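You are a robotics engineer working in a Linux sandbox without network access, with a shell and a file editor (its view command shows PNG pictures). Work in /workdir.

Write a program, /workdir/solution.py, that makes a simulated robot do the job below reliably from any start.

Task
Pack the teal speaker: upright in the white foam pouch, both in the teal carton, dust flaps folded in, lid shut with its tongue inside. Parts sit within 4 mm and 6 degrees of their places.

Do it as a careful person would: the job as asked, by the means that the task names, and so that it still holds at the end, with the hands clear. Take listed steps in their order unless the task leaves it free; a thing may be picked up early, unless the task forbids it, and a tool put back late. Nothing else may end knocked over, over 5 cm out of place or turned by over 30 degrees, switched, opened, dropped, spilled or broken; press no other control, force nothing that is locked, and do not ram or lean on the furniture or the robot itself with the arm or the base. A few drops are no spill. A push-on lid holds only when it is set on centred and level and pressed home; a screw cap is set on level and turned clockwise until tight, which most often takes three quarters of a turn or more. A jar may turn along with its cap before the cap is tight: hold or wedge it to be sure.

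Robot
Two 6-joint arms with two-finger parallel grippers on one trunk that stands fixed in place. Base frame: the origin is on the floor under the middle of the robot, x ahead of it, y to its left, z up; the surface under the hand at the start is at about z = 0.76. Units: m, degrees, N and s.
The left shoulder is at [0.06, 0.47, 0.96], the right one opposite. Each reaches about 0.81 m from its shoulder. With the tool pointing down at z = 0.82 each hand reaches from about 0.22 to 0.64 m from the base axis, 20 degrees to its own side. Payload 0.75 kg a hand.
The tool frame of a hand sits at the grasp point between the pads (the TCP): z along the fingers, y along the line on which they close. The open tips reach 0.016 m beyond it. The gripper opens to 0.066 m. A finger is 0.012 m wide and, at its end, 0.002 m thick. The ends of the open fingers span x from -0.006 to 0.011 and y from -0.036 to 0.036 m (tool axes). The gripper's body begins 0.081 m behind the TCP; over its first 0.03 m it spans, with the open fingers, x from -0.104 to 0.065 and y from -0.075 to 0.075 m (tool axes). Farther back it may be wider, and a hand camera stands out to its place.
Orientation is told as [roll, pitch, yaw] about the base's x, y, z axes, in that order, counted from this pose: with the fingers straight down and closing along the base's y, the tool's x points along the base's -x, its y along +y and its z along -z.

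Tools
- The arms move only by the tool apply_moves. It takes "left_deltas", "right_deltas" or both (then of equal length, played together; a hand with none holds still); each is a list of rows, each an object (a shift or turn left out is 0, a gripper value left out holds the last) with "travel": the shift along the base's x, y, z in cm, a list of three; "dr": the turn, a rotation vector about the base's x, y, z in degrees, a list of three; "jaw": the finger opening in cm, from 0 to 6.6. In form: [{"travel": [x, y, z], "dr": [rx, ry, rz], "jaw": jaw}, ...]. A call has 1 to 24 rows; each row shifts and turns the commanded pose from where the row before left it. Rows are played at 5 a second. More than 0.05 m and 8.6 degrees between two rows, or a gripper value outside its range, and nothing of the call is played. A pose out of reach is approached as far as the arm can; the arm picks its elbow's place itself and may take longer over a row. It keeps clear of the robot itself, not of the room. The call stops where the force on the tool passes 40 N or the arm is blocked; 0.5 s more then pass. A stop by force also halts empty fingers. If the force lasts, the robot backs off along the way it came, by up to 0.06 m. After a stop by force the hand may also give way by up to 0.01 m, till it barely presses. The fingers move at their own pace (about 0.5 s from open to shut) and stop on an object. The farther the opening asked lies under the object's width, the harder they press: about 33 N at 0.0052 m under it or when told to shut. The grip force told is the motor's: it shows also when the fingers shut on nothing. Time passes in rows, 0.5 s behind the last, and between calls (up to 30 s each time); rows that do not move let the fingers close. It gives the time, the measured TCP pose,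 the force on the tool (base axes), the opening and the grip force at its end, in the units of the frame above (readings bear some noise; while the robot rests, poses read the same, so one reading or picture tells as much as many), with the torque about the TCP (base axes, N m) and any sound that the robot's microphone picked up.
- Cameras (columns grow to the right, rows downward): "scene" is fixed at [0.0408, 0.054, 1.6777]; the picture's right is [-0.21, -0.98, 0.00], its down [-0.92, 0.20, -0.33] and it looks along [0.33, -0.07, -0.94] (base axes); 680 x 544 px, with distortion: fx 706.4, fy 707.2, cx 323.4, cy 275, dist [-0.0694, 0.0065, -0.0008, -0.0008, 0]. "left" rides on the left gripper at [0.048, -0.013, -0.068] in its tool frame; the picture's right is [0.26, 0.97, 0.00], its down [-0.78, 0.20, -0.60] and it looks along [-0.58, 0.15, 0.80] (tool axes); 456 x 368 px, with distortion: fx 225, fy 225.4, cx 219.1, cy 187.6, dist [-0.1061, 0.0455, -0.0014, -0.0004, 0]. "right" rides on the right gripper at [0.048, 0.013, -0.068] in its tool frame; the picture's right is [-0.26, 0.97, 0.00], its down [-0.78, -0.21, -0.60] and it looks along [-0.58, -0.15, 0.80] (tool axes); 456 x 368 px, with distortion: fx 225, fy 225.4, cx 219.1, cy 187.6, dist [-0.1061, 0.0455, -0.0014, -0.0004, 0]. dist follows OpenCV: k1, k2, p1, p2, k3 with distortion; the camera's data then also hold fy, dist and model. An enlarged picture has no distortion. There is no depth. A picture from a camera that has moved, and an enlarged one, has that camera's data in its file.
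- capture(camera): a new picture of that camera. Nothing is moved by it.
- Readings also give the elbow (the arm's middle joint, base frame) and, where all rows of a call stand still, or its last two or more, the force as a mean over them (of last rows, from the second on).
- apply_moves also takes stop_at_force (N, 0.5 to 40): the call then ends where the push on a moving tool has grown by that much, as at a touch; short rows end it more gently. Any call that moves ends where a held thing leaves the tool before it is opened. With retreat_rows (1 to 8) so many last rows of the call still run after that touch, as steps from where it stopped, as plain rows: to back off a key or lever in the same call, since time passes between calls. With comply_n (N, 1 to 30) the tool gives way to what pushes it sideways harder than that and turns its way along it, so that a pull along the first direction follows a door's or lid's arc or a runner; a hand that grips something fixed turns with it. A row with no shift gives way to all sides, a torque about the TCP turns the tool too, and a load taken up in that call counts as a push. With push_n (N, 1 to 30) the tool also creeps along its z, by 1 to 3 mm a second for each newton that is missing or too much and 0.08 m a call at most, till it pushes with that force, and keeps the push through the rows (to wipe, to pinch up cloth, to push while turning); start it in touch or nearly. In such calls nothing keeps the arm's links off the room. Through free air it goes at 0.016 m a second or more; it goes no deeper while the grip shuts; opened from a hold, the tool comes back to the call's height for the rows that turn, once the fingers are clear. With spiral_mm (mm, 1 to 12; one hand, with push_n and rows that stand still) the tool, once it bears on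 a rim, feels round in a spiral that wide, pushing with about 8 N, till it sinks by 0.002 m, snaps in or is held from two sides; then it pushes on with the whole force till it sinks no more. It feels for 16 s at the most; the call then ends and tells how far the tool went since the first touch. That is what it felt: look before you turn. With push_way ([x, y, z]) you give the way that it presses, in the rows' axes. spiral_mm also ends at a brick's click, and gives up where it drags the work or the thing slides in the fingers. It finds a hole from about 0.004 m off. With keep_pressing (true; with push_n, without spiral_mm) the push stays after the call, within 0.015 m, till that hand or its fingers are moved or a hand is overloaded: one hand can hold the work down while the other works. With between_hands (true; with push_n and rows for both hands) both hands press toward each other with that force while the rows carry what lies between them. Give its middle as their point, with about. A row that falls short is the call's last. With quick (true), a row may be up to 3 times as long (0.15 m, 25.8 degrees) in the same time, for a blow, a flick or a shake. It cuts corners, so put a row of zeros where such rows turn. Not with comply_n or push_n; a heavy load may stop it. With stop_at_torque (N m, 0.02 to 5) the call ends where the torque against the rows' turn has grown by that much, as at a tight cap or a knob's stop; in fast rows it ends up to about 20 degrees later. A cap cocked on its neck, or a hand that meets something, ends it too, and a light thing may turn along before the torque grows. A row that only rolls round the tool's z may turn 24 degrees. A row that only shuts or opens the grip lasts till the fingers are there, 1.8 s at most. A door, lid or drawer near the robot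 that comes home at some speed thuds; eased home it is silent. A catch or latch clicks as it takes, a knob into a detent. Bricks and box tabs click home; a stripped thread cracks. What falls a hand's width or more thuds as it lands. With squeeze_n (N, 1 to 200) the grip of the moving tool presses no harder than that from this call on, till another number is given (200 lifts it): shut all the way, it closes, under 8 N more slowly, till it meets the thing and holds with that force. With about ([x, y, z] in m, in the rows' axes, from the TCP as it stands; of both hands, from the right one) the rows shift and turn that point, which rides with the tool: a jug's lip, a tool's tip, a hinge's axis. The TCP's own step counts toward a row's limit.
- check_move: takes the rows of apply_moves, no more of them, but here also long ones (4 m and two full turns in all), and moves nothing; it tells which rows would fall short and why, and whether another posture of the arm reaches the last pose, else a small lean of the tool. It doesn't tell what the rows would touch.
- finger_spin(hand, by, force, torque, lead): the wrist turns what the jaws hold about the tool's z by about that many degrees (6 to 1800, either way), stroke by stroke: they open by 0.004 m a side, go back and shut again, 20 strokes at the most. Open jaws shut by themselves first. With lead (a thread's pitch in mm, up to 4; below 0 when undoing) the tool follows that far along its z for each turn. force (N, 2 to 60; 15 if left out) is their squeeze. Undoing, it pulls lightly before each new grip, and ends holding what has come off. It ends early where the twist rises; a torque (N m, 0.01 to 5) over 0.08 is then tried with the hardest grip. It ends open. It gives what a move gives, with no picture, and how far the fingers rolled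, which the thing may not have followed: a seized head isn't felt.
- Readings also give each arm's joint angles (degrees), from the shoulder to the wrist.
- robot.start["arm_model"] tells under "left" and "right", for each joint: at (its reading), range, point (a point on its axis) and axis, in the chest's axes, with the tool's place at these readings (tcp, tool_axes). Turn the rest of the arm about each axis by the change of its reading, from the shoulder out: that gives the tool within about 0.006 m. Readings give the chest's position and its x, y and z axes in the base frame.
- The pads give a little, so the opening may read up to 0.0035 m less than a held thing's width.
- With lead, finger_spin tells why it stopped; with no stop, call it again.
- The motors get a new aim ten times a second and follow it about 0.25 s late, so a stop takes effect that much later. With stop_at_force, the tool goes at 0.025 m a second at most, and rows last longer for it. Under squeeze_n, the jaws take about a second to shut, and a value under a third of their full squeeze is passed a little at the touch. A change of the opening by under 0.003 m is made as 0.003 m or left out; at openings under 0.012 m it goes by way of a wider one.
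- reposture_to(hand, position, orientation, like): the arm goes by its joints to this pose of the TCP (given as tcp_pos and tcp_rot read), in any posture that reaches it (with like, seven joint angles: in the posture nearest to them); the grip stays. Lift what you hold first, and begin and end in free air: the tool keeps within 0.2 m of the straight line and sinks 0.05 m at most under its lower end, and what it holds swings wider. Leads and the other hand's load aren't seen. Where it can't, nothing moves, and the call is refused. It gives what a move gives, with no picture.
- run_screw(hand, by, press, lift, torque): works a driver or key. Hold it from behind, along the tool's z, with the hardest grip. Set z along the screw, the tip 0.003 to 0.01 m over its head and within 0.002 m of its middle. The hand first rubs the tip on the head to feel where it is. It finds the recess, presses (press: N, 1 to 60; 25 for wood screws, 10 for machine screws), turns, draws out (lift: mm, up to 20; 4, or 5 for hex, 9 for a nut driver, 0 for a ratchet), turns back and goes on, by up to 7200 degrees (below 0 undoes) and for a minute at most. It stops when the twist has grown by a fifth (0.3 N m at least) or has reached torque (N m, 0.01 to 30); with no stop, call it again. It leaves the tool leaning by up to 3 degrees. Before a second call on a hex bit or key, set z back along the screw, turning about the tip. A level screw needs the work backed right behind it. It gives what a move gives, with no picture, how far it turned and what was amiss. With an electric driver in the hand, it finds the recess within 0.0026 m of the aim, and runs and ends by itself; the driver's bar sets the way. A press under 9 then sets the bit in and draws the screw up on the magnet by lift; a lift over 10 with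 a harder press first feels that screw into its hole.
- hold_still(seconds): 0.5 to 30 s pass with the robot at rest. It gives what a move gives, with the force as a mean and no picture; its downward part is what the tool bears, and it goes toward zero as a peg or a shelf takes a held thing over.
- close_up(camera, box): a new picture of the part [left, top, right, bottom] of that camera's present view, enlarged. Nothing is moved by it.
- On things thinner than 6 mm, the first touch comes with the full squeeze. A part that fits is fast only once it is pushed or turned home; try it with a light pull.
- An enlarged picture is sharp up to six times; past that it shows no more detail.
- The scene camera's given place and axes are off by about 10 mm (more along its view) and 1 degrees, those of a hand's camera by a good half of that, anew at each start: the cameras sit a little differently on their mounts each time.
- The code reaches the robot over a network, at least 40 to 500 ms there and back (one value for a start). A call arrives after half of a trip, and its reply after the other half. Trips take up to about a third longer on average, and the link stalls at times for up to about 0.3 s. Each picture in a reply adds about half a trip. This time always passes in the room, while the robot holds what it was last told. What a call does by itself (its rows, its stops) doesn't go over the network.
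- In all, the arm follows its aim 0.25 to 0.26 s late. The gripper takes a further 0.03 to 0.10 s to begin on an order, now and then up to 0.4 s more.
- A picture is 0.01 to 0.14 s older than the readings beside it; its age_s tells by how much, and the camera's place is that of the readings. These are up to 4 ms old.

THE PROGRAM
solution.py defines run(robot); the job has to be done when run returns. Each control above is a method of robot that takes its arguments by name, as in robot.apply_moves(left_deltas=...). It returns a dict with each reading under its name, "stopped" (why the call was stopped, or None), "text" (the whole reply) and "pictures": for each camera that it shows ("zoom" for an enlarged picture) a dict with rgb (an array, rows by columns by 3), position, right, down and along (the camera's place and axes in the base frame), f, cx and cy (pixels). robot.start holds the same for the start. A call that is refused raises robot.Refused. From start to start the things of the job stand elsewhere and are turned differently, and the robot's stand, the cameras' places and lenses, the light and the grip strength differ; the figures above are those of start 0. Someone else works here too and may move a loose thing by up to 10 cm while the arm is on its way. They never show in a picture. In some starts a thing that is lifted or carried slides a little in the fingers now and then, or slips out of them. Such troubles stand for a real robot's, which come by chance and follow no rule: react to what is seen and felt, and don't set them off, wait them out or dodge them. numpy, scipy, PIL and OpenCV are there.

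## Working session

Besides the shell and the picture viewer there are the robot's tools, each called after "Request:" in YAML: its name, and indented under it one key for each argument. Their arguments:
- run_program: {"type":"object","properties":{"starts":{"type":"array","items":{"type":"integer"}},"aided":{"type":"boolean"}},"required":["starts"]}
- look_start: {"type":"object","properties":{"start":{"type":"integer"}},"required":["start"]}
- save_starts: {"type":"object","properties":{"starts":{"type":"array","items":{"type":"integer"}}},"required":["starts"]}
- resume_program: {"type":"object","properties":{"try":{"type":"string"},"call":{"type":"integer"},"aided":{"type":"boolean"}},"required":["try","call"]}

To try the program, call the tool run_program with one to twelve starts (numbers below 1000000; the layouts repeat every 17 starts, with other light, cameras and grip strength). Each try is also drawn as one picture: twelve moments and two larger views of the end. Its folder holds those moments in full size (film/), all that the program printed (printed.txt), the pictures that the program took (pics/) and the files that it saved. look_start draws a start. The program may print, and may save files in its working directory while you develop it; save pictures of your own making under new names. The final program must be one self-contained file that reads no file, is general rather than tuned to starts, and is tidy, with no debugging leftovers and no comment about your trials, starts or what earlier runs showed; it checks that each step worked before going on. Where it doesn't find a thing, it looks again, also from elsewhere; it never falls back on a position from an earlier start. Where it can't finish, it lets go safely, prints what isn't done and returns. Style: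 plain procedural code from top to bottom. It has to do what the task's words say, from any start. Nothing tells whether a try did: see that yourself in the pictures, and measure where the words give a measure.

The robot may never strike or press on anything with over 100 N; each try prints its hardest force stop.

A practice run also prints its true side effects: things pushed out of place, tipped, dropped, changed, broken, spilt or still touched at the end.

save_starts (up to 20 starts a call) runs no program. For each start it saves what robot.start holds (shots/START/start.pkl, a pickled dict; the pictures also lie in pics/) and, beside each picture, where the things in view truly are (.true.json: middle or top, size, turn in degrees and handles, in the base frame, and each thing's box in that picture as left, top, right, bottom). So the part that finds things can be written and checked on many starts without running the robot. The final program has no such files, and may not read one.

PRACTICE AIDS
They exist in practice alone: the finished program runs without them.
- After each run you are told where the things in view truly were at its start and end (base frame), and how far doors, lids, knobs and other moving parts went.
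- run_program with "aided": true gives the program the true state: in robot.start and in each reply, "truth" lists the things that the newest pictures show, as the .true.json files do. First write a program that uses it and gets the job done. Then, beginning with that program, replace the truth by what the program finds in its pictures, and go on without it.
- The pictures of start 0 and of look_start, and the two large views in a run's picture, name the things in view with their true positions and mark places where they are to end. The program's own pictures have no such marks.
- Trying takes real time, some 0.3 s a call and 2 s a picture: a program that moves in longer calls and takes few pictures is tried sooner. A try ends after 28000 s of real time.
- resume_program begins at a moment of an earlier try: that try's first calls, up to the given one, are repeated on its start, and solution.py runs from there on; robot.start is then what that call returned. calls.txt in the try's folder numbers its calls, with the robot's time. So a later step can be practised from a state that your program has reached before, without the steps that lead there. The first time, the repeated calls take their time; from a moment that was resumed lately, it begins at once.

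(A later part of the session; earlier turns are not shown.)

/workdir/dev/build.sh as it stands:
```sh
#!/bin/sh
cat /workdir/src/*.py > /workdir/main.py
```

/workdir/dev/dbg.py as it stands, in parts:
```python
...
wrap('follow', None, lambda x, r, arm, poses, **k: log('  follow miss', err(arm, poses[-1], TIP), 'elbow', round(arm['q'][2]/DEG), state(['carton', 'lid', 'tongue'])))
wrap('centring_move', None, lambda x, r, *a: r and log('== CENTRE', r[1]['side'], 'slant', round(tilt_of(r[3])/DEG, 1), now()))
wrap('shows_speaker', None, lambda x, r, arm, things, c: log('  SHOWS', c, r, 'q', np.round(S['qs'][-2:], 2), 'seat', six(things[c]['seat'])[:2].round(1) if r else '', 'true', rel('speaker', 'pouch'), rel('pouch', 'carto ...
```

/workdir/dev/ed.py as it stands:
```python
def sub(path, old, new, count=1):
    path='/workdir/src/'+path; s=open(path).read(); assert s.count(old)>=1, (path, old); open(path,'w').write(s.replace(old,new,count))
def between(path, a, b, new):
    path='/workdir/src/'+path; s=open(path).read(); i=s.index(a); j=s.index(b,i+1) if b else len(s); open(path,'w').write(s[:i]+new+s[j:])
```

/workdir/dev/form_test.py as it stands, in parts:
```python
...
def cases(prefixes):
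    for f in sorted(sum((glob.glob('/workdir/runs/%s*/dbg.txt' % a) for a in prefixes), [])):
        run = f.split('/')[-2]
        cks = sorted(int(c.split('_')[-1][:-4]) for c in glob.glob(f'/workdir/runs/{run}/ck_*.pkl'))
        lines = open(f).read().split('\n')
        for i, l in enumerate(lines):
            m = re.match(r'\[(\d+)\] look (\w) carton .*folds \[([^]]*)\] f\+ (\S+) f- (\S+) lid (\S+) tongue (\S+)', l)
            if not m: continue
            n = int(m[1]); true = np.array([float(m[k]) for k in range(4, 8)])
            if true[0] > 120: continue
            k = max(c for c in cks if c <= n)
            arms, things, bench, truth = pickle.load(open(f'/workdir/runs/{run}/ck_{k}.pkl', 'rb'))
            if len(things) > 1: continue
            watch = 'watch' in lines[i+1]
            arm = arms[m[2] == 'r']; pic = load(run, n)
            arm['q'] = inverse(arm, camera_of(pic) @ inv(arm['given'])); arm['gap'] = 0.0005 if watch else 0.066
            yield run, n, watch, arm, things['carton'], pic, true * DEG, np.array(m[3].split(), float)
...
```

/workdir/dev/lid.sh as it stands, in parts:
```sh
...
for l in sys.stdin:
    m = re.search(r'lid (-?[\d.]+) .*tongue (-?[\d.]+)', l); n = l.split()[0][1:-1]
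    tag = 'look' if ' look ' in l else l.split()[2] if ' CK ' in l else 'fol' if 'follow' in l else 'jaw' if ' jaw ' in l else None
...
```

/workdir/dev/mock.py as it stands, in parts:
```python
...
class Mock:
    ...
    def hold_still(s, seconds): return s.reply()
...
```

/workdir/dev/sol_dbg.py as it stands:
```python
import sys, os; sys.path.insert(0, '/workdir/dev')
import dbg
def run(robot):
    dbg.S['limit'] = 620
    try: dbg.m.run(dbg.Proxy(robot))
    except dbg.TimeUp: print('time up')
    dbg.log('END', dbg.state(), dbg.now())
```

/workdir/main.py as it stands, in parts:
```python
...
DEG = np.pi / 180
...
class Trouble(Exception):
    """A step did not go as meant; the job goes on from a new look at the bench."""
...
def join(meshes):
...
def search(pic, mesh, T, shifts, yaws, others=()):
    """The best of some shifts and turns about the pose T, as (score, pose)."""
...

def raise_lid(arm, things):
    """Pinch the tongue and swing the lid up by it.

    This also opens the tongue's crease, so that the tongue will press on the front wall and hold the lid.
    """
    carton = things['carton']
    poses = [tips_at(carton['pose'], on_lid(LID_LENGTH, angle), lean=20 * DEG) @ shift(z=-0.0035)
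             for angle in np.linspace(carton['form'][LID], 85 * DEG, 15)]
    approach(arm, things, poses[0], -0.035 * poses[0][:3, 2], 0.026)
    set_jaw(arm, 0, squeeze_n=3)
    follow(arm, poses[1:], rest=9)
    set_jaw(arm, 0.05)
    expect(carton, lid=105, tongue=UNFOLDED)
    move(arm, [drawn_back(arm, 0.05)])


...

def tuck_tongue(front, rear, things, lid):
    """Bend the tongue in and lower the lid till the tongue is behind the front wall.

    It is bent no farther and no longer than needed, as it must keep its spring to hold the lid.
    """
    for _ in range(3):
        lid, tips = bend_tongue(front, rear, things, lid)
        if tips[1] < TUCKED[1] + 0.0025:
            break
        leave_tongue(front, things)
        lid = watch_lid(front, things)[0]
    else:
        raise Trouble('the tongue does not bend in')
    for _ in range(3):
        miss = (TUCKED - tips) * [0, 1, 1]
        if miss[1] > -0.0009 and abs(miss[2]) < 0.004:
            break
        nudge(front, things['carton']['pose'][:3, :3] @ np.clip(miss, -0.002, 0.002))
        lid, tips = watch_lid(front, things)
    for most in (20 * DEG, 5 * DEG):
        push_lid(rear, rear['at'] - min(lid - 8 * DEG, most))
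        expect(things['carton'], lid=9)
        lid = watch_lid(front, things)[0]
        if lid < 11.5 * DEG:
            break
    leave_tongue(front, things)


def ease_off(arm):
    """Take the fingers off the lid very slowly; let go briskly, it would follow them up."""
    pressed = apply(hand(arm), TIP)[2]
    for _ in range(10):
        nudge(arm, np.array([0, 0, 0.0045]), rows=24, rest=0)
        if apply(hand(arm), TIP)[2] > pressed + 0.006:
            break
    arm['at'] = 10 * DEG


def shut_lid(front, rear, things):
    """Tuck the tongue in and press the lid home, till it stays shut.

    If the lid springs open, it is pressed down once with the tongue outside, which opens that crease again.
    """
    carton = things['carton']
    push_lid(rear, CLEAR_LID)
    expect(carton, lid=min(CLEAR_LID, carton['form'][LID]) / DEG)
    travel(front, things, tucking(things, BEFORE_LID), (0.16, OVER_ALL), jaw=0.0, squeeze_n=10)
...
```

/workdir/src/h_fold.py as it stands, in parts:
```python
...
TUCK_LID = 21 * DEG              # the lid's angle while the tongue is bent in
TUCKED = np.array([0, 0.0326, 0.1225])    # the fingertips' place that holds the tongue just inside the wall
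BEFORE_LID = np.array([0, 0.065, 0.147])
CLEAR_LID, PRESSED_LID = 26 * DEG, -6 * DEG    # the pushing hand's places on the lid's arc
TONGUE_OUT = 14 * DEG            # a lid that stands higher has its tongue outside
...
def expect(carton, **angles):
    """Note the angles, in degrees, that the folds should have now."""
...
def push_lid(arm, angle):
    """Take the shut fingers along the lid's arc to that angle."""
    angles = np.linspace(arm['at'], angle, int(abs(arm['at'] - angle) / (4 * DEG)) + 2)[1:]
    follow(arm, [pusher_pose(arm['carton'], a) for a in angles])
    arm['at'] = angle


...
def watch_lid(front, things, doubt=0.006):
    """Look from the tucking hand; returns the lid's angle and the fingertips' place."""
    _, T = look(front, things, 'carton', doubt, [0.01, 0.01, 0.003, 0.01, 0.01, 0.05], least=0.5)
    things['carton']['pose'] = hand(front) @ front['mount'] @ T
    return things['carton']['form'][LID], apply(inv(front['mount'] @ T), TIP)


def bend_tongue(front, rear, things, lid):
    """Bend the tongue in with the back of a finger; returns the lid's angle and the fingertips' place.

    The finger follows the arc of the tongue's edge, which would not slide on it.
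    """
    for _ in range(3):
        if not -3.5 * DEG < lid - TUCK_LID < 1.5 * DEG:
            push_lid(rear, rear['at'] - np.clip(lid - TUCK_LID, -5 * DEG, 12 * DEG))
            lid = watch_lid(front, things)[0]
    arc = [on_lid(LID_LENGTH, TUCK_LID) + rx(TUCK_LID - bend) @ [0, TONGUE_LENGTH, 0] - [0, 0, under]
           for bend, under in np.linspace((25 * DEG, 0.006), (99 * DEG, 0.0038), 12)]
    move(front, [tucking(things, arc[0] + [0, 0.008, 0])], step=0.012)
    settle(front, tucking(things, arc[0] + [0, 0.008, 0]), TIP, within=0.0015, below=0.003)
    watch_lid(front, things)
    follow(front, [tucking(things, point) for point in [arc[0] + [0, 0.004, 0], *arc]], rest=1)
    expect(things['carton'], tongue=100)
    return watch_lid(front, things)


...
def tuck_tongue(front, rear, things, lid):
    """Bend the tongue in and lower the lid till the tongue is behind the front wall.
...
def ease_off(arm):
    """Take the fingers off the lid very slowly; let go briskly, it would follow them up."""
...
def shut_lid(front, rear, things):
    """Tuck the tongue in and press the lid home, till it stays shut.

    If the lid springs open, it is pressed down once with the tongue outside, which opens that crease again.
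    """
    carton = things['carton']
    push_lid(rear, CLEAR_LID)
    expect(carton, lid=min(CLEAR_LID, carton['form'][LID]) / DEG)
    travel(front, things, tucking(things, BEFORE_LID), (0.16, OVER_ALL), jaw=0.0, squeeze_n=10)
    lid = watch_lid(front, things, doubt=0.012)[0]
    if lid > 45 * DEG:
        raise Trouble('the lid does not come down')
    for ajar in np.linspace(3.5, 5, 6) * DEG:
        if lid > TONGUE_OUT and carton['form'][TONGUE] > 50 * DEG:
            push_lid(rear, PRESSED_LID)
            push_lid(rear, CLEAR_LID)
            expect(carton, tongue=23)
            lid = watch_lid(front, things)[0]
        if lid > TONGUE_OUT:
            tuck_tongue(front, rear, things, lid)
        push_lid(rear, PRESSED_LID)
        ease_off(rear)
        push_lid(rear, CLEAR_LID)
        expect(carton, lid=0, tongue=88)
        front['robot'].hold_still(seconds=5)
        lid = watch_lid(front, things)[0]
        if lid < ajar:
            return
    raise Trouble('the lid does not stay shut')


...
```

```bash
cd /workdir && cat > dev/sum.py <<'EOF'
"""sum.py RUNPREFIX.. : one compact story per run"""
import sys, glob, re
for f in sorted(sum((glob.glob('/workdir/runs/%s*/dbg.txt' % a) for a in sys.argv[1:]), [])):
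    o, last_fail, IN, lastck = [], None, '', ''
    for l in open(f):
        n = l.split()[0][1:-1] if l.startswith('[') else ''
        t = re.search(r' t=([\d.]+)', l)
        if '== move' in l:
            w = l.split(); o.append(f"{n}:{w[3][:3]}>{re.sub(r'[ .]+', ',', l.split(w[6] + ' ', 1)[1].split(' t=')[0].split('pitch')[-1])[:20]} {w[4][0]} p{w[6]} @{float(t[1]):.0f}")
        elif '== CENTRE' in l: o.append(f"{n}:CENTRE {l.split()[5]}")
        elif ' SHOWS ' in l: o.append('seat' + re.sub(r' +', ' ', l.split('seat')[1].strip()).replace('[ ', '[').replace(' ]', ']') if 'True' in l else 'noseat')
        elif ' FAIL ' in l:
            m = ' '.join(l.split()[3:]).split(' fit ')[0]
            if (n, m) != last_fail: o.append(f'{n}:FAIL {m[:70]}')
            last_fail = (n, m)
        elif ' lower False' in l: o.append(f'{n}:lowerFalse')
        elif ' hold False' in l: o.append(f'{n}:holdFalse')
        elif ' CK ' in l:
            tag = l.split()[2]
            if ' IN ' in l: IN = re.sub(r' +', ' ', l.split(' IN ')[1].split(' t=')[0])
            if tag in ('raise_lid', 'tuck_tongue', 'ease_off', 'shut_lid'):
                m = re.search(r'lid (-?[\d.]+) .*tongue (-?[\d.]+)', l); o.append(f'{n}:{tag[:4]} {float(m[1]):.0f}/{float(m[2]):.0f} @{float(t[1]):.0f}')
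    print('#', f.split('/')[-2], ' | '.join(o), '|| IN', IN, '\n')
EOF
python3 dev/sum.py 053; cp main.py dev/main_053.py
```

```text
# 053_start20 19:spe>pouch r p10 @47 | seat[0.9 -1.9] true [1.2 -1.9 4. 0.] | 50:pou>[284,-43,150,] r p0 @99 | seat[1. -0.1] true [0.9 0.5 4. -1.] | 67:pou>carton l p0 @125 | seat[-0.9 0.5] true [2. -0.1 4. 0.] [1. -0.1 4. 0.] | 137:rais 102/36 @269 | 166:tuck 2/89 @329 | 176:ease 0/88 @381 | 179:shut 0/88 @389 || IN [ 0.9 -1.1 4. 0. ] [0.1 1. 4. 0. ] 

# 053_start21 19:spe>pouch r p10 @45 | seat[-0.2 0.] true [-0. 0. 4. 0.] | 47:pou>[387,-61,180,] r p10 @92 | seat[-0.5 -0.4] true [-1. 0. 4. 0.] | 65:car>[398,135,5,] l p0 @124 | 95:pou>carton l p20 @175 | 112:lowerFalse | seat[-1.2 -3.] true [-1. 0.1 4. 0.] [-0.2 -2. 4. 1.] | 169:rais 96/34 @314 | 194:tuck 9/94 @367 | 203:ease 0/88 @413 | 206:shut 0/88 @421 || IN [-0.2 -2. 4. -1. ] [-0.1 -1. 4. 1. ] 

# 053_start22 19:spe>pouch r p10 @43 | 27:FAIL the speaker is not where it was seen before | noseat | 33:spe>pouch r p0 @80 | seat[1. -1.8] true [-1. 2. 4. 0.] | 58:pou>[301,-51,90,] r p0 @116 | seat[0.9 0.1] true [-1. 0. 4. 0.] | 77:car>[350,135,5,] l p0 @141 | 107:pou>carton l p0 @189 | seat[-0.1 0.3] true [-1. 0.1 4. 0.] [1.1 0.9 4. 0.] | 157:rais 100/36 @290 | 184:tuck 4/92 @344 | 193:ease 0/88 @390 | 196:shut 0/88 @397 || IN [-1. 0.1 4. 0. ] [0. 0. 4. 0.] 

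# 053_start29 19:spe>pouch r p0 @42 | seat[0.1 1.9] true [-0.2 -2.2 4. 0.] | 65:pou>[252,-61,90,] r p20 @109 | seat[0.3 -0.2] true [0. 0. 4. 0.] | 83:car>[350,135,5,] l p0 @132 | 99:pou>carton l p0 @157 | seat[-1.1 -0.6] true [-1. 0.1 4. 1.] [-1. 0.1 4. 0.] | 150:rais 99/36 @257 | 176:tuck 7/93 @309 | 184:ease 0/88 @348 | 187:shut 0/88 @356 || IN [-0.1 -1. 4. 1. ] [-0.9 1.1 4. 0. ] 

# 053_start30 19:spe>pouch r p10 @39 | seat[-3. 1.3] true [-2.8 1.6 4. -1.] | 47:CENTRE 9.9 | seat[3.3 -0.2] true [3.1 0.5 4. -1.] | 64:CENTRE 10.8 | seat[2.2 -0.4] true [2. -0.4 4. 0.] | 81:pou>[379,-63,0,] r p0 @114 | seat[2.1 -0.2] true [2. 0. 4. 0.] | 104:car>[390,135,5,] l p0 @145 | 135:pou>carton l p20 @194 | seat[1.3 -2.2] true [-0.9 1.1 4. 1.] [-0. 0. 4. 1.] | 188:rais 97/34 @310 | 215:tuck 7/93 @363 | 224:ease 0/88 @408 | 227:shut 0/88 @415 || IN [0.1 1. 4. 1. ] [ 1. -0. 4. 1.] 

# 053_start32 19:pou>[315,-48,180,] r p0 @52 | 26:FAIL there is no room for the hand round the pouch | noseat | 32:car>[361,156,0,] l p0 @89 | 62:pou>[296,-29,90,] r p10 @159 | 78:lowerFalse | 105:spe>pouch r p20 @235 | seat[1.1 -1.] true [1. -2. 4. 0.] | 134:pou>carton l p0 @285 | seat[-1.6 1.5] true [1. 0. 4. 0.] [-1. 2. 4. 0.] | 181:rais 97/33 @407 | 211:tuck 6/92 @476 | 220:ease 4/91 @524 | 232:ease 4/91 @582 || IN [1. 0. 4. 0.] [-1. 2. 4. 0.] 
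```

```bash
cd /workdir && for s in 32 20 21 30; do echo "== $s"; grep -E "nudge \[0.  0.  4.5|push -6|watch lid" runs/053_start$s/dbg.txt | sed -E 's/ +/ /g; s/nudge \[0. 0. 4.5\]//; s/tongue.*//' | awk '/push -6/{p=1} p{printf "%s;", $0} /watch/{if(p)print ""; p=0}' ; done; awk '{n=substr($1,2)+0} n>=189 && n<=212' runs/053_start32/dbg.txt | grep -v settle | sed -E 's/change \[[^]]*\] tilt \[[^]]*\] vs truth \[[^]]*\]//; s/pou \[[^]]*\] [-0-9.]* t[0-9]* spe \[[^]]*\] [-0-9.]* t[0-9]*//' | cut -c1-150
```

```text
== 32
[212] push -6.0 tips [ 2.1 16.3 125.9] F [-1.7, -3.4, 5.6];[213]  z 125.2 lid -0.0 ;[214]  z 125.4 lid -0.0 ;[215]  z 125.3 lid -0.0 ;[216]  z 125.2 lid -0.0 ;[217]  z 125.3 lid 0.0 ;[218]  z 125.9 lid 0.7 ;[219]  z 127.5 lid 2.6 ;[220]  z 133.3 lid 3.6 ;[223] watch lid 4.8 tips [ 1.7 62.4 153.5];
[224] push -6.0 tips [ 0.6 15.7 126. ] F [-4.2, -7.7, 4.6];[225]  z 125.2 lid -0.0 ;[226]  z 125.1 lid -0.0 ;[227]  z 125.3 lid -0.0 ;[228]  z 125.3 lid -0.0 ;[229]  z 125.5 lid 0.1 ;[230]  z 126.9 lid 1.7 ;[231]  z 129.0 lid 4.1 ;[232]  z 133.4 lid 4.1 ;[235] watch lid 5.3 tips [ 1.9 62.4 154.4];
[236] push -6.0 tips [ 0.1 16.2 126.2] F [-3.4, -7.2, 3.7];[237]  z 125.6 lid -0.0 ;[238]  z 125.3 lid -0.0 ;[239]  z 125.2 lid -0.0 ;[240]  z 125.4 lid -0.0 ;== 20
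[167] push -6.0 tips [ 0.6 15.6 124.5] F [-0.2, -0.2, 7.0];[168]  z 124.9 lid -0.0 ;[169]  z 125.0 lid -0.0 ;[170]  z 125.0 lid -0.0 ;[171]  z 124.8 lid -0.0 ;[172]  z 124.8 lid -0.0 ;[173]  z 125.0 lid 0.0 ;[174]  z 125.7 lid 0.0 ;[175]  z 130.7 lid 0.0 ;[176]  z 135.5 lid 0.0 ;[179] watch lid 1.3 tips [ -2.9 65. 150.6];
== 21
[195] push -6.0 tips [ 1.4 16.1 124.9] F [3.0, 1.7, 4.5];[196]  z 124.0 lid -0.0 ;[197]  z 123.9 lid -0.0 ;[198]  z 124.0 lid -0.0 ;[199]  z 123.9 lid -0.0 ;[200]  z 124.0 lid 0.0 ;[201]  z 124.4 lid 0.0 ;[202]  z 130.0 lid 0.0 ;[203]  z 130.9 lid 0.0 ;[206] watch lid 1.1 tips [ 0. 66.7 150.3];
== 30
[216] push -6.0 tips [ 1.3 16.1 126.4] F [-6.0, -7.5, 6.9];[217]  z 126.5 lid -0.0 ;[218]  z 126.5 lid -0.0 ;[219]  z 126.5 lid -0.0 ;[220]  z 126.5 lid -0.0 ;[221]  z 126.5 lid -0.0 ;[222]  z 126.9 lid 0.0 ;[223]  z 128.2 lid 0.0 ;[224]  z 133.9 lid 0.0 ;[227] watch lid 1.1 tips [ -0.4 63.8 152.9];
[189] CK get_behind_lid car [356, 160, 819] 0.0 t0 f+ 41.2 f- 38.8 lid 96.9  tongue 33.1 IN [1. 0. 4. 0.] [-1.  2.  4.  0.] t=426.2 real=922
[195]   ! apply_moves None heard: thud, thud
[196]   follow miss [0.6 0.7 0. ] elbow 67 car [356, 160, 819] 0.0 t0 lid 46.7 tongue 33.9
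[196]   push 46.0 tips [  0.7  -3.5 156. ] F [-5.3, -11.3, 0.6]
[197] CK lower_lid car [356, 160, 819] 0.0 t0 f+ 8.7 f- 8.7 lid 46.3  tongue 34.1 IN [1. 0. 4. 0.] [-1.  2.  4.  0.] t=449.7 real=987
[198]   follow miss [0.4 0.3 0.3] elbow 63 car [356, 160, 819] 0.0 t0 lid 24.5 tongue 34.4
[198]   push 26.0 tips [  0.4   7.2 143.9] F [-5.6, -9.9, 1.8]
[200] look l carton fit 99 q0.72  folds [ 5.   4.5 24.2 26.2] f+ 4.2 f- 4.2 lid 24.5 tongue 34.6
[200]   watch lid 24.2 tips [ -3.1  64.3 144.1]
[201]   follow miss [-0.2  1.5 -0. ] elbow 63 car [356, 160, 819] 0.0 t0 lid 20.0 tongue 34.7
[201]   push 22.8 tips [ -0.2   9.9 141.2] F [-6.0, -9.1, 3.2]
[202] look l carton fit 100 q0.72  folds [ 9.   4.5 19.6 25.7] f+ 3.5 f- 3.5 lid 19.9 tongue 34.8
[202]   watch lid 19.6 tips [ -3.5  64.5 143.9]
[204] look l carton fit 101 q0.68  folds [ 9.   4.5 19.7 24.3] f+ 3.5 f- 3.5 lid 20.0 tongue 34.9
[204]   watch lid 19.7 tips [ -0.9  52.5 133.9]
[205]   ! apply_moves None heard: thud
[205]   follow miss [ 0.  -0.9 -1.4] elbow 115 car [356, 160, 819] 0.0 t0 lid 20.2 tongue 107.8
[206] look l carton fit 102 q0.78  folds [ 13.5   4.6  20.2 100. ] f+ 3.5 f- 3.5 lid 20.2 tongue 108.3
[206]   watch lid 20.2 tips [ -0.5  30.5 120.4]
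[207]   follow miss [1.2 2.  6.8] elbow 61 car [356, 160, 819] 0.0 t0 lid 15.6 tongue 110.0
[207]   push 10.6 tips [  1.3  14.2 138.6] F [-5.5, -9.3, 5.0]
[208] look l carton fit 103 q0.91  folds [ 13.5   4.6  15.4 111.7] f+ 2.8 f- 2.8 lid 15.5 tongue 110.0
[208]   watch lid 15.4 tips [ -0.4  31.  119. ]
[209]   follow miss [2.4 1.8 7.9] elbow 61 car [356, 160, 819] 0.0 t0 lid 10.9 tongue 109.3
[209]   push 5.6 tips [  2.5  15.  135.6] F [-4.7, -9.4, 4.5]
[210] look l carton fit 104 q0.84  folds [ 13.5   4.6  11.  100. ] f+ 2.2 f- 2.2 lid 10.8 tongue 109.2
[210]   watch lid 11.0 tips [ -0.3  31.7 118.4]
[211] CK tuck_tongue car [356, 160, 819] 0.0 t0 f+ 1.4 f- 1.4 lid 5.7  tongue 92.3 IN [1. 0. 4. 0.] [-1.  2.  4.  0.] t=476.4 real=1085
[212]   ! apply_moves None heard: thud, thud
[212]   follow miss [2. 2. 8.] elbow 61 car [356, 160, 819] 0.0 t0 lid -0.0 tongue 87.8
[212]   push -6.0 tips [  2.1  16.3 125.9] F [-1.7, -3.4, 5.6]
```

```bash
cd /workdir && cat > dev/tuck2.py <<'EOF'
import re, sys, glob
for f in sorted(sum((glob.glob('/workdir/runs/%s*/dbg.txt' % a) for a in sys.argv[1:]), [])):
    out, last, pre = [], None, ''
    for l in open(f):
        m = re.search(r' look l carton .* lid (-?[\d.]+) tongue (-?[\d.]+)', l)
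        if m: last = float(m[1]), float(m[2])
        if ' nudge ' in l and '4.5]' not in l: pre = 'n '
        if ' push ' in l: pre = 'P '
        w = re.search(r'watch lid (-?[\d.]+) tips \[([^]]*)\]', l)
        if w and last:
            a, t = last; x, y, z = map(float, w[2].split())
            if y < 45: out.append('%s%.0f/%.0f y%.1f z%.1f' % (pre, a, t, y, z))
            pre = ''
        if 'CK ease_off' in l: out.append('=> %s ||' % re.search(r'lid (-?[\d.]+)', l)[1])
    print(f.split('/')[-2], ' | '.join(out)[:330])
EOF
python3 dev/tuck2.py 042 052 053
```

```text
042_start11 20/98 y32.4 z121.5 | P 9/110 y32.2 z121.3 | => 2.8 ||
042_start12 20/98 y32.1 z120.4 | P 8/110 y31.8 z120.3 | => 0.0 ||
042_start13 20/96 y33.0 z121.7 | P 8/107 y32.5 z121.5 | => 0.1 ||
042_start14 22/96 y32.2 z120.6 | P 7/110 y32.2 z120.2 | => 0.6 ||
052_start17 24/89 y33.5 z119.8 | P 5/106 y32.8 z119.7 | => 0.0 ||
052_start18 21/83 y35.8 z119.4 | 20/93 y33.6 z121.2 | n 20/99 y32.1 z122.1 | P 9/110 y32.0 z122.0 | => 1.0 ||
052_start19 21/68 y38.2 z117.4 | 21/91 y34.0 z118.3 | n 21/97 y32.6 z120.1 | P 9/107 y31.9 z119.9 | => 0.0 ||
052_start29 
052_start30 22/98 y33.4 z121.4 | P 7/110 y33.7 z120.7 | => 2.5 || | 24/98 y32.7 z120.4 | P 8/109 y33.3 z119.4 | => 2.9 || | 24/84 y35.6 z119.2 | 17/98 y34.0 z119.0 | n 18/105 y32.8 z120.4 | P 10/110 y32.8 z120.4 | => 4.6 || | 24/94 y33.6 z119.7 | n 24/102 y31.6 z121.5 | P 3/106 y34.6 z119.4 | => 2.7 || | 24/96 y33.2 z120.0 | P 6/109 y33.6 z
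052_start32 25/94 y31.9 z120.9 | P 6/110 y32.1 z119.9 | => 1.7 ||
053_start20 26/88 y33.2 z120.9 | P 2/90 y32.3 z120.9 | => 0.0 ||
053_start21 21/96 y32.9 z120.7 | P 9/106 y32.3 z120.4 | => 0.0 ||
053_start22 22/94 y32.8 z119.9 | P 7/110 y32.5 z120.0 | => 0.0 ||
053_start29 21/100 y31.7 z122.4 | P 8/110 y32.0 z121.6 | => 0.0 ||
053_start30 20/102 y32.3 z121.7 | P 8/110 y33.2 z120.8 | => 0.0 ||
053_start32 20/108 y30.5 z120.4 | P 16/110 y31.0 z119.0 | P 11/109 y31.7 z118.4 | => 3.6 || | => 4.1 ||
```

```bash
cd /workdir && f() { awk -v a=$2 -v b=$3 '{n=substr($1,2)+0} n>=a && n<=b' runs/$1/dbg.txt | sed -E 's/f\+ [-0-9.]* f- [-0-9.]* //; s/tongue [0-9.]*//; s/real=.*//; s/ folds.*//' | cut -c1-200; }; f 053_start32 19 32; echo ...; f 053_start32 62 92; echo; f 053_start21 105 124
```

```text
[19] look r pouch fit 28 q1.00 change [ 0.  -0.   0.1 -0. ] tilt [0.1 0.1] vs truth [-10.    9.9   0.2]
[19] area [ 265. -139.  539.  196.] error [ 2.51 17.31]
[19] CK stock car [471, 104, 819] -85.0 t0 lid 140.1 pou [407, -79, 805] 153.0 t0 spe [516, -52, 808] 100.0 t0  t=51.8 
[19] == move pouch right pitch 0 [315. -48. 180.] t=51.8 
[21] look r pouch fit 29 q1.00 change [ 0.1 -0.1  0.   0. ] tilt [-0.1  0.1] vs truth [-10.1  10.    0.2]
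[24] look r pouch fit 31 q1.00 change [ 18.  -58.   -0.2  -4. ] tilt [-0. -0.] vs truth [-11.6  10.1   0. ]
[26] look r pouch fit 32 q1.00 change [ 0.7 -0.5  0.1  0.3] tilt [-0.1  0.1] vs truth [-12.   10.9   0.1]
[26] FAIL pick there is no room for the hand round the pouch fit 32 1.0
[26] FAIL carry there is no room for the hand round the pouch fit 32 1.0
[30] bench carton fit 40 q0.19 [462. 117. -85.] car [471, 104, 819] -85.0 t0
[30] bench pouch fit 48 q0.29 [406.  -8. 150.] pou [417, -19, 805] 150.0 t0
[32] look r pouch fit 49 q1.00 change [0.9 0.7 0.  1. ] tilt [-0.   0.1] vs truth [-11.9  11.1   0. ]
[32]   SHOWS pouch False q [0. 0.] seat  true [-102.2  -20.9    0.   -50. ] 
[32] SEAT speaker False q [0. 0.] seen  true [-102.2  -20.9    0.   -50. ] 
[32] bench speaker fit 55 q0.32 [506. -41. 100.] spe [516, -52, 808] 100.0 t0
[32] CK stock car [471, 104, 819] -85.0 t0 lid 140.1 pou [417, -19, 805] 150.0 t0 spe [516, -52, 808] 100.0 t0  t=89.2 
[32] == move carton left pitch 0 [361. 156.   0.] t=89.2 
...
[62] look l carton fit 67 q0.97 change [-1.3  2.3 -1.5  0. ] tilt [ 0.4 -0. ] vs truth [ 6.   3.3 -1.5]
[62] CK carry car [356, 158, 819] 0.0 t0 lid 141.0 pou [417, -19, 805] 150.0 t0 spe [516, -52, 808] 100.0 t0  t=159.1 
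[62] == move pouch right pitch 10 [296. -29.  90.] t=159.1 
[66] look r pouch fit 68 q1.00 change [19.8  2.1  1.   1. ] tilt [-0.1  0.1] vs truth [-12.2  11.1   0.3]
[68] look r pouch fit 69 q1.00 change [ 0.   0.2 -0.1 -0.2] tilt [-0.  0.] vs truth [-12.3  11.    0.2]
[75]   settle [-0.6  0.6  6.5] [0.  0.1 7. ] [0.2 0.2 7.2] [0.3 0.2 7.3] [0.3 0.1 7.5] [0.6 0.1 5.7] [-1.  -1.4  5.5] turn [-0.6 -0.3 -0. ] elbow 45
[78]   lower False [-1.5 -1.  37.5]
[80] look r pouch fit 70 q1.00 change [ 0.2 -0.3 -0.4  0.2] tilt [0.1 0.2] vs truth [-11.3  11.3  -0.2]
[82] look r pouch fit 71 q1.00 change [-0.1  0.2  0.5 -0.2] tilt [-0.  0.] vs truth [-11.3  11.    0.3]
[89]   settle [ 0.2 -0.3  2.9] [ 0.3 -0.6  3.8] [-0.4 -0.1  3.9] [-0.9 -0.2  4.2] [-1.6 -1.   4.7] [-1.2  0.4  5. ] [-0.8  0.2  3.4] turn [-0.1 -0.1 -0.1] elbow 46
[90]   lower True [-1.7 -1.5  3.8]

[109]   settle [ 0.5 -0.4  3. ] [ 1.2 -0.7  3.8] [0.8 1.  1.9] [-0.7  0.8  2.9] [0.2 0.7 1.6] [ 0.8 -0.2  5.4] [ 1.4 -1.9  5.2] turn [-0.2  0.2 -0. ] elbow 44
[112]   lower False [ 3.6 -0.8 33.5]
[114] look l pouch fit 61 q1.00 change [ 0.4 -0.2  0.6  0. ] tilt [ 0.  -0.1] vs truth [-16.9  -8.3   0.3]
[116] look l pouch fit 62 q1.00 change [-0.4  0.4 -0.5  0. ] tilt [-0. -0.] vs truth [-16.5  -8.7  -0.1]
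[122]   settle [2.  1.  2.9] [ 0.8 -0.3  3.3] [0.6 0.4 3.3] [0.7 0.4 3.6] [0.8 0.4 4.1] [-0.3 -0.2  0.8] turn [ 0.1  0.1 -0.3] elbow 45
[123]   lower True [-0.3  0.6  2.6]
```

```bash
cd /workdir && python3 - <<'EOF'
import sys; sys.path.insert(0, 'dev')
from ed import *
between('h_fold.py', "    for ajar in np.linspace(3.5, 5, 6)", "    raise Trouble('the lid does not stay shut')", '''    for ajar in (3.5 * DEG, 4 * DEG, 5 * DEG, 6 * DEG):
        if lid > TONGUE_OUT:
            tuck_tongue(front, rear, things, lid)
        push_lid(rear, PRESSED_LID)
        ease_off(rear)
        push_lid(rear, CLEAR_LID)
        expect(carton, lid=0, tongue=88)
        front['robot'].hold_still(seconds=5)
        if watch_lid(front, things)[0] < ajar:
            return
        for angle in (PRESSED_LID, CLEAR_LID) * 2:
            push_lid(rear, angle)
        expect(carton, lid=22, tongue=23)
        lid = watch_lid(front, things)[0]
''')
sub('h_fold.py', "    If the lid springs open, it is pressed down once with the tongue outside, which opens that crease again.\n",
 "    A lid that does not stay is let spring open and pressed down with the tongue outside, which opens\n    the tongue's crease again for the next go.\n")
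sub('h_fold.py', "(99 * DEG, 0.0038)", "(97.5 * DEG, 0.0038)")
sub('h_fold.py', "np.array([0, 0.0326, 0.1225])  ", "np.array([0, 0.033, 0.1225])   ")
EOF
sh dev/build.sh; sed -i 's/620/850/' dev/sol_dbg.py; cp dev/sol_dbg.py solution.py; python3 dev/mock.py 6 2>&1 | tail -2
```

```text
6 t=313 calls=180 ['speaker falls 22 into pouch', 'pouch falls 1 into None', 'carton falls -0 into None', 'pouch falls 48 into carton'] spe [-0.3, -0.2, 4.0, 0.2] pou [-1.1, -0.8, 4.0, 179.7] folds [ 0.  0.  0. 88.]
```

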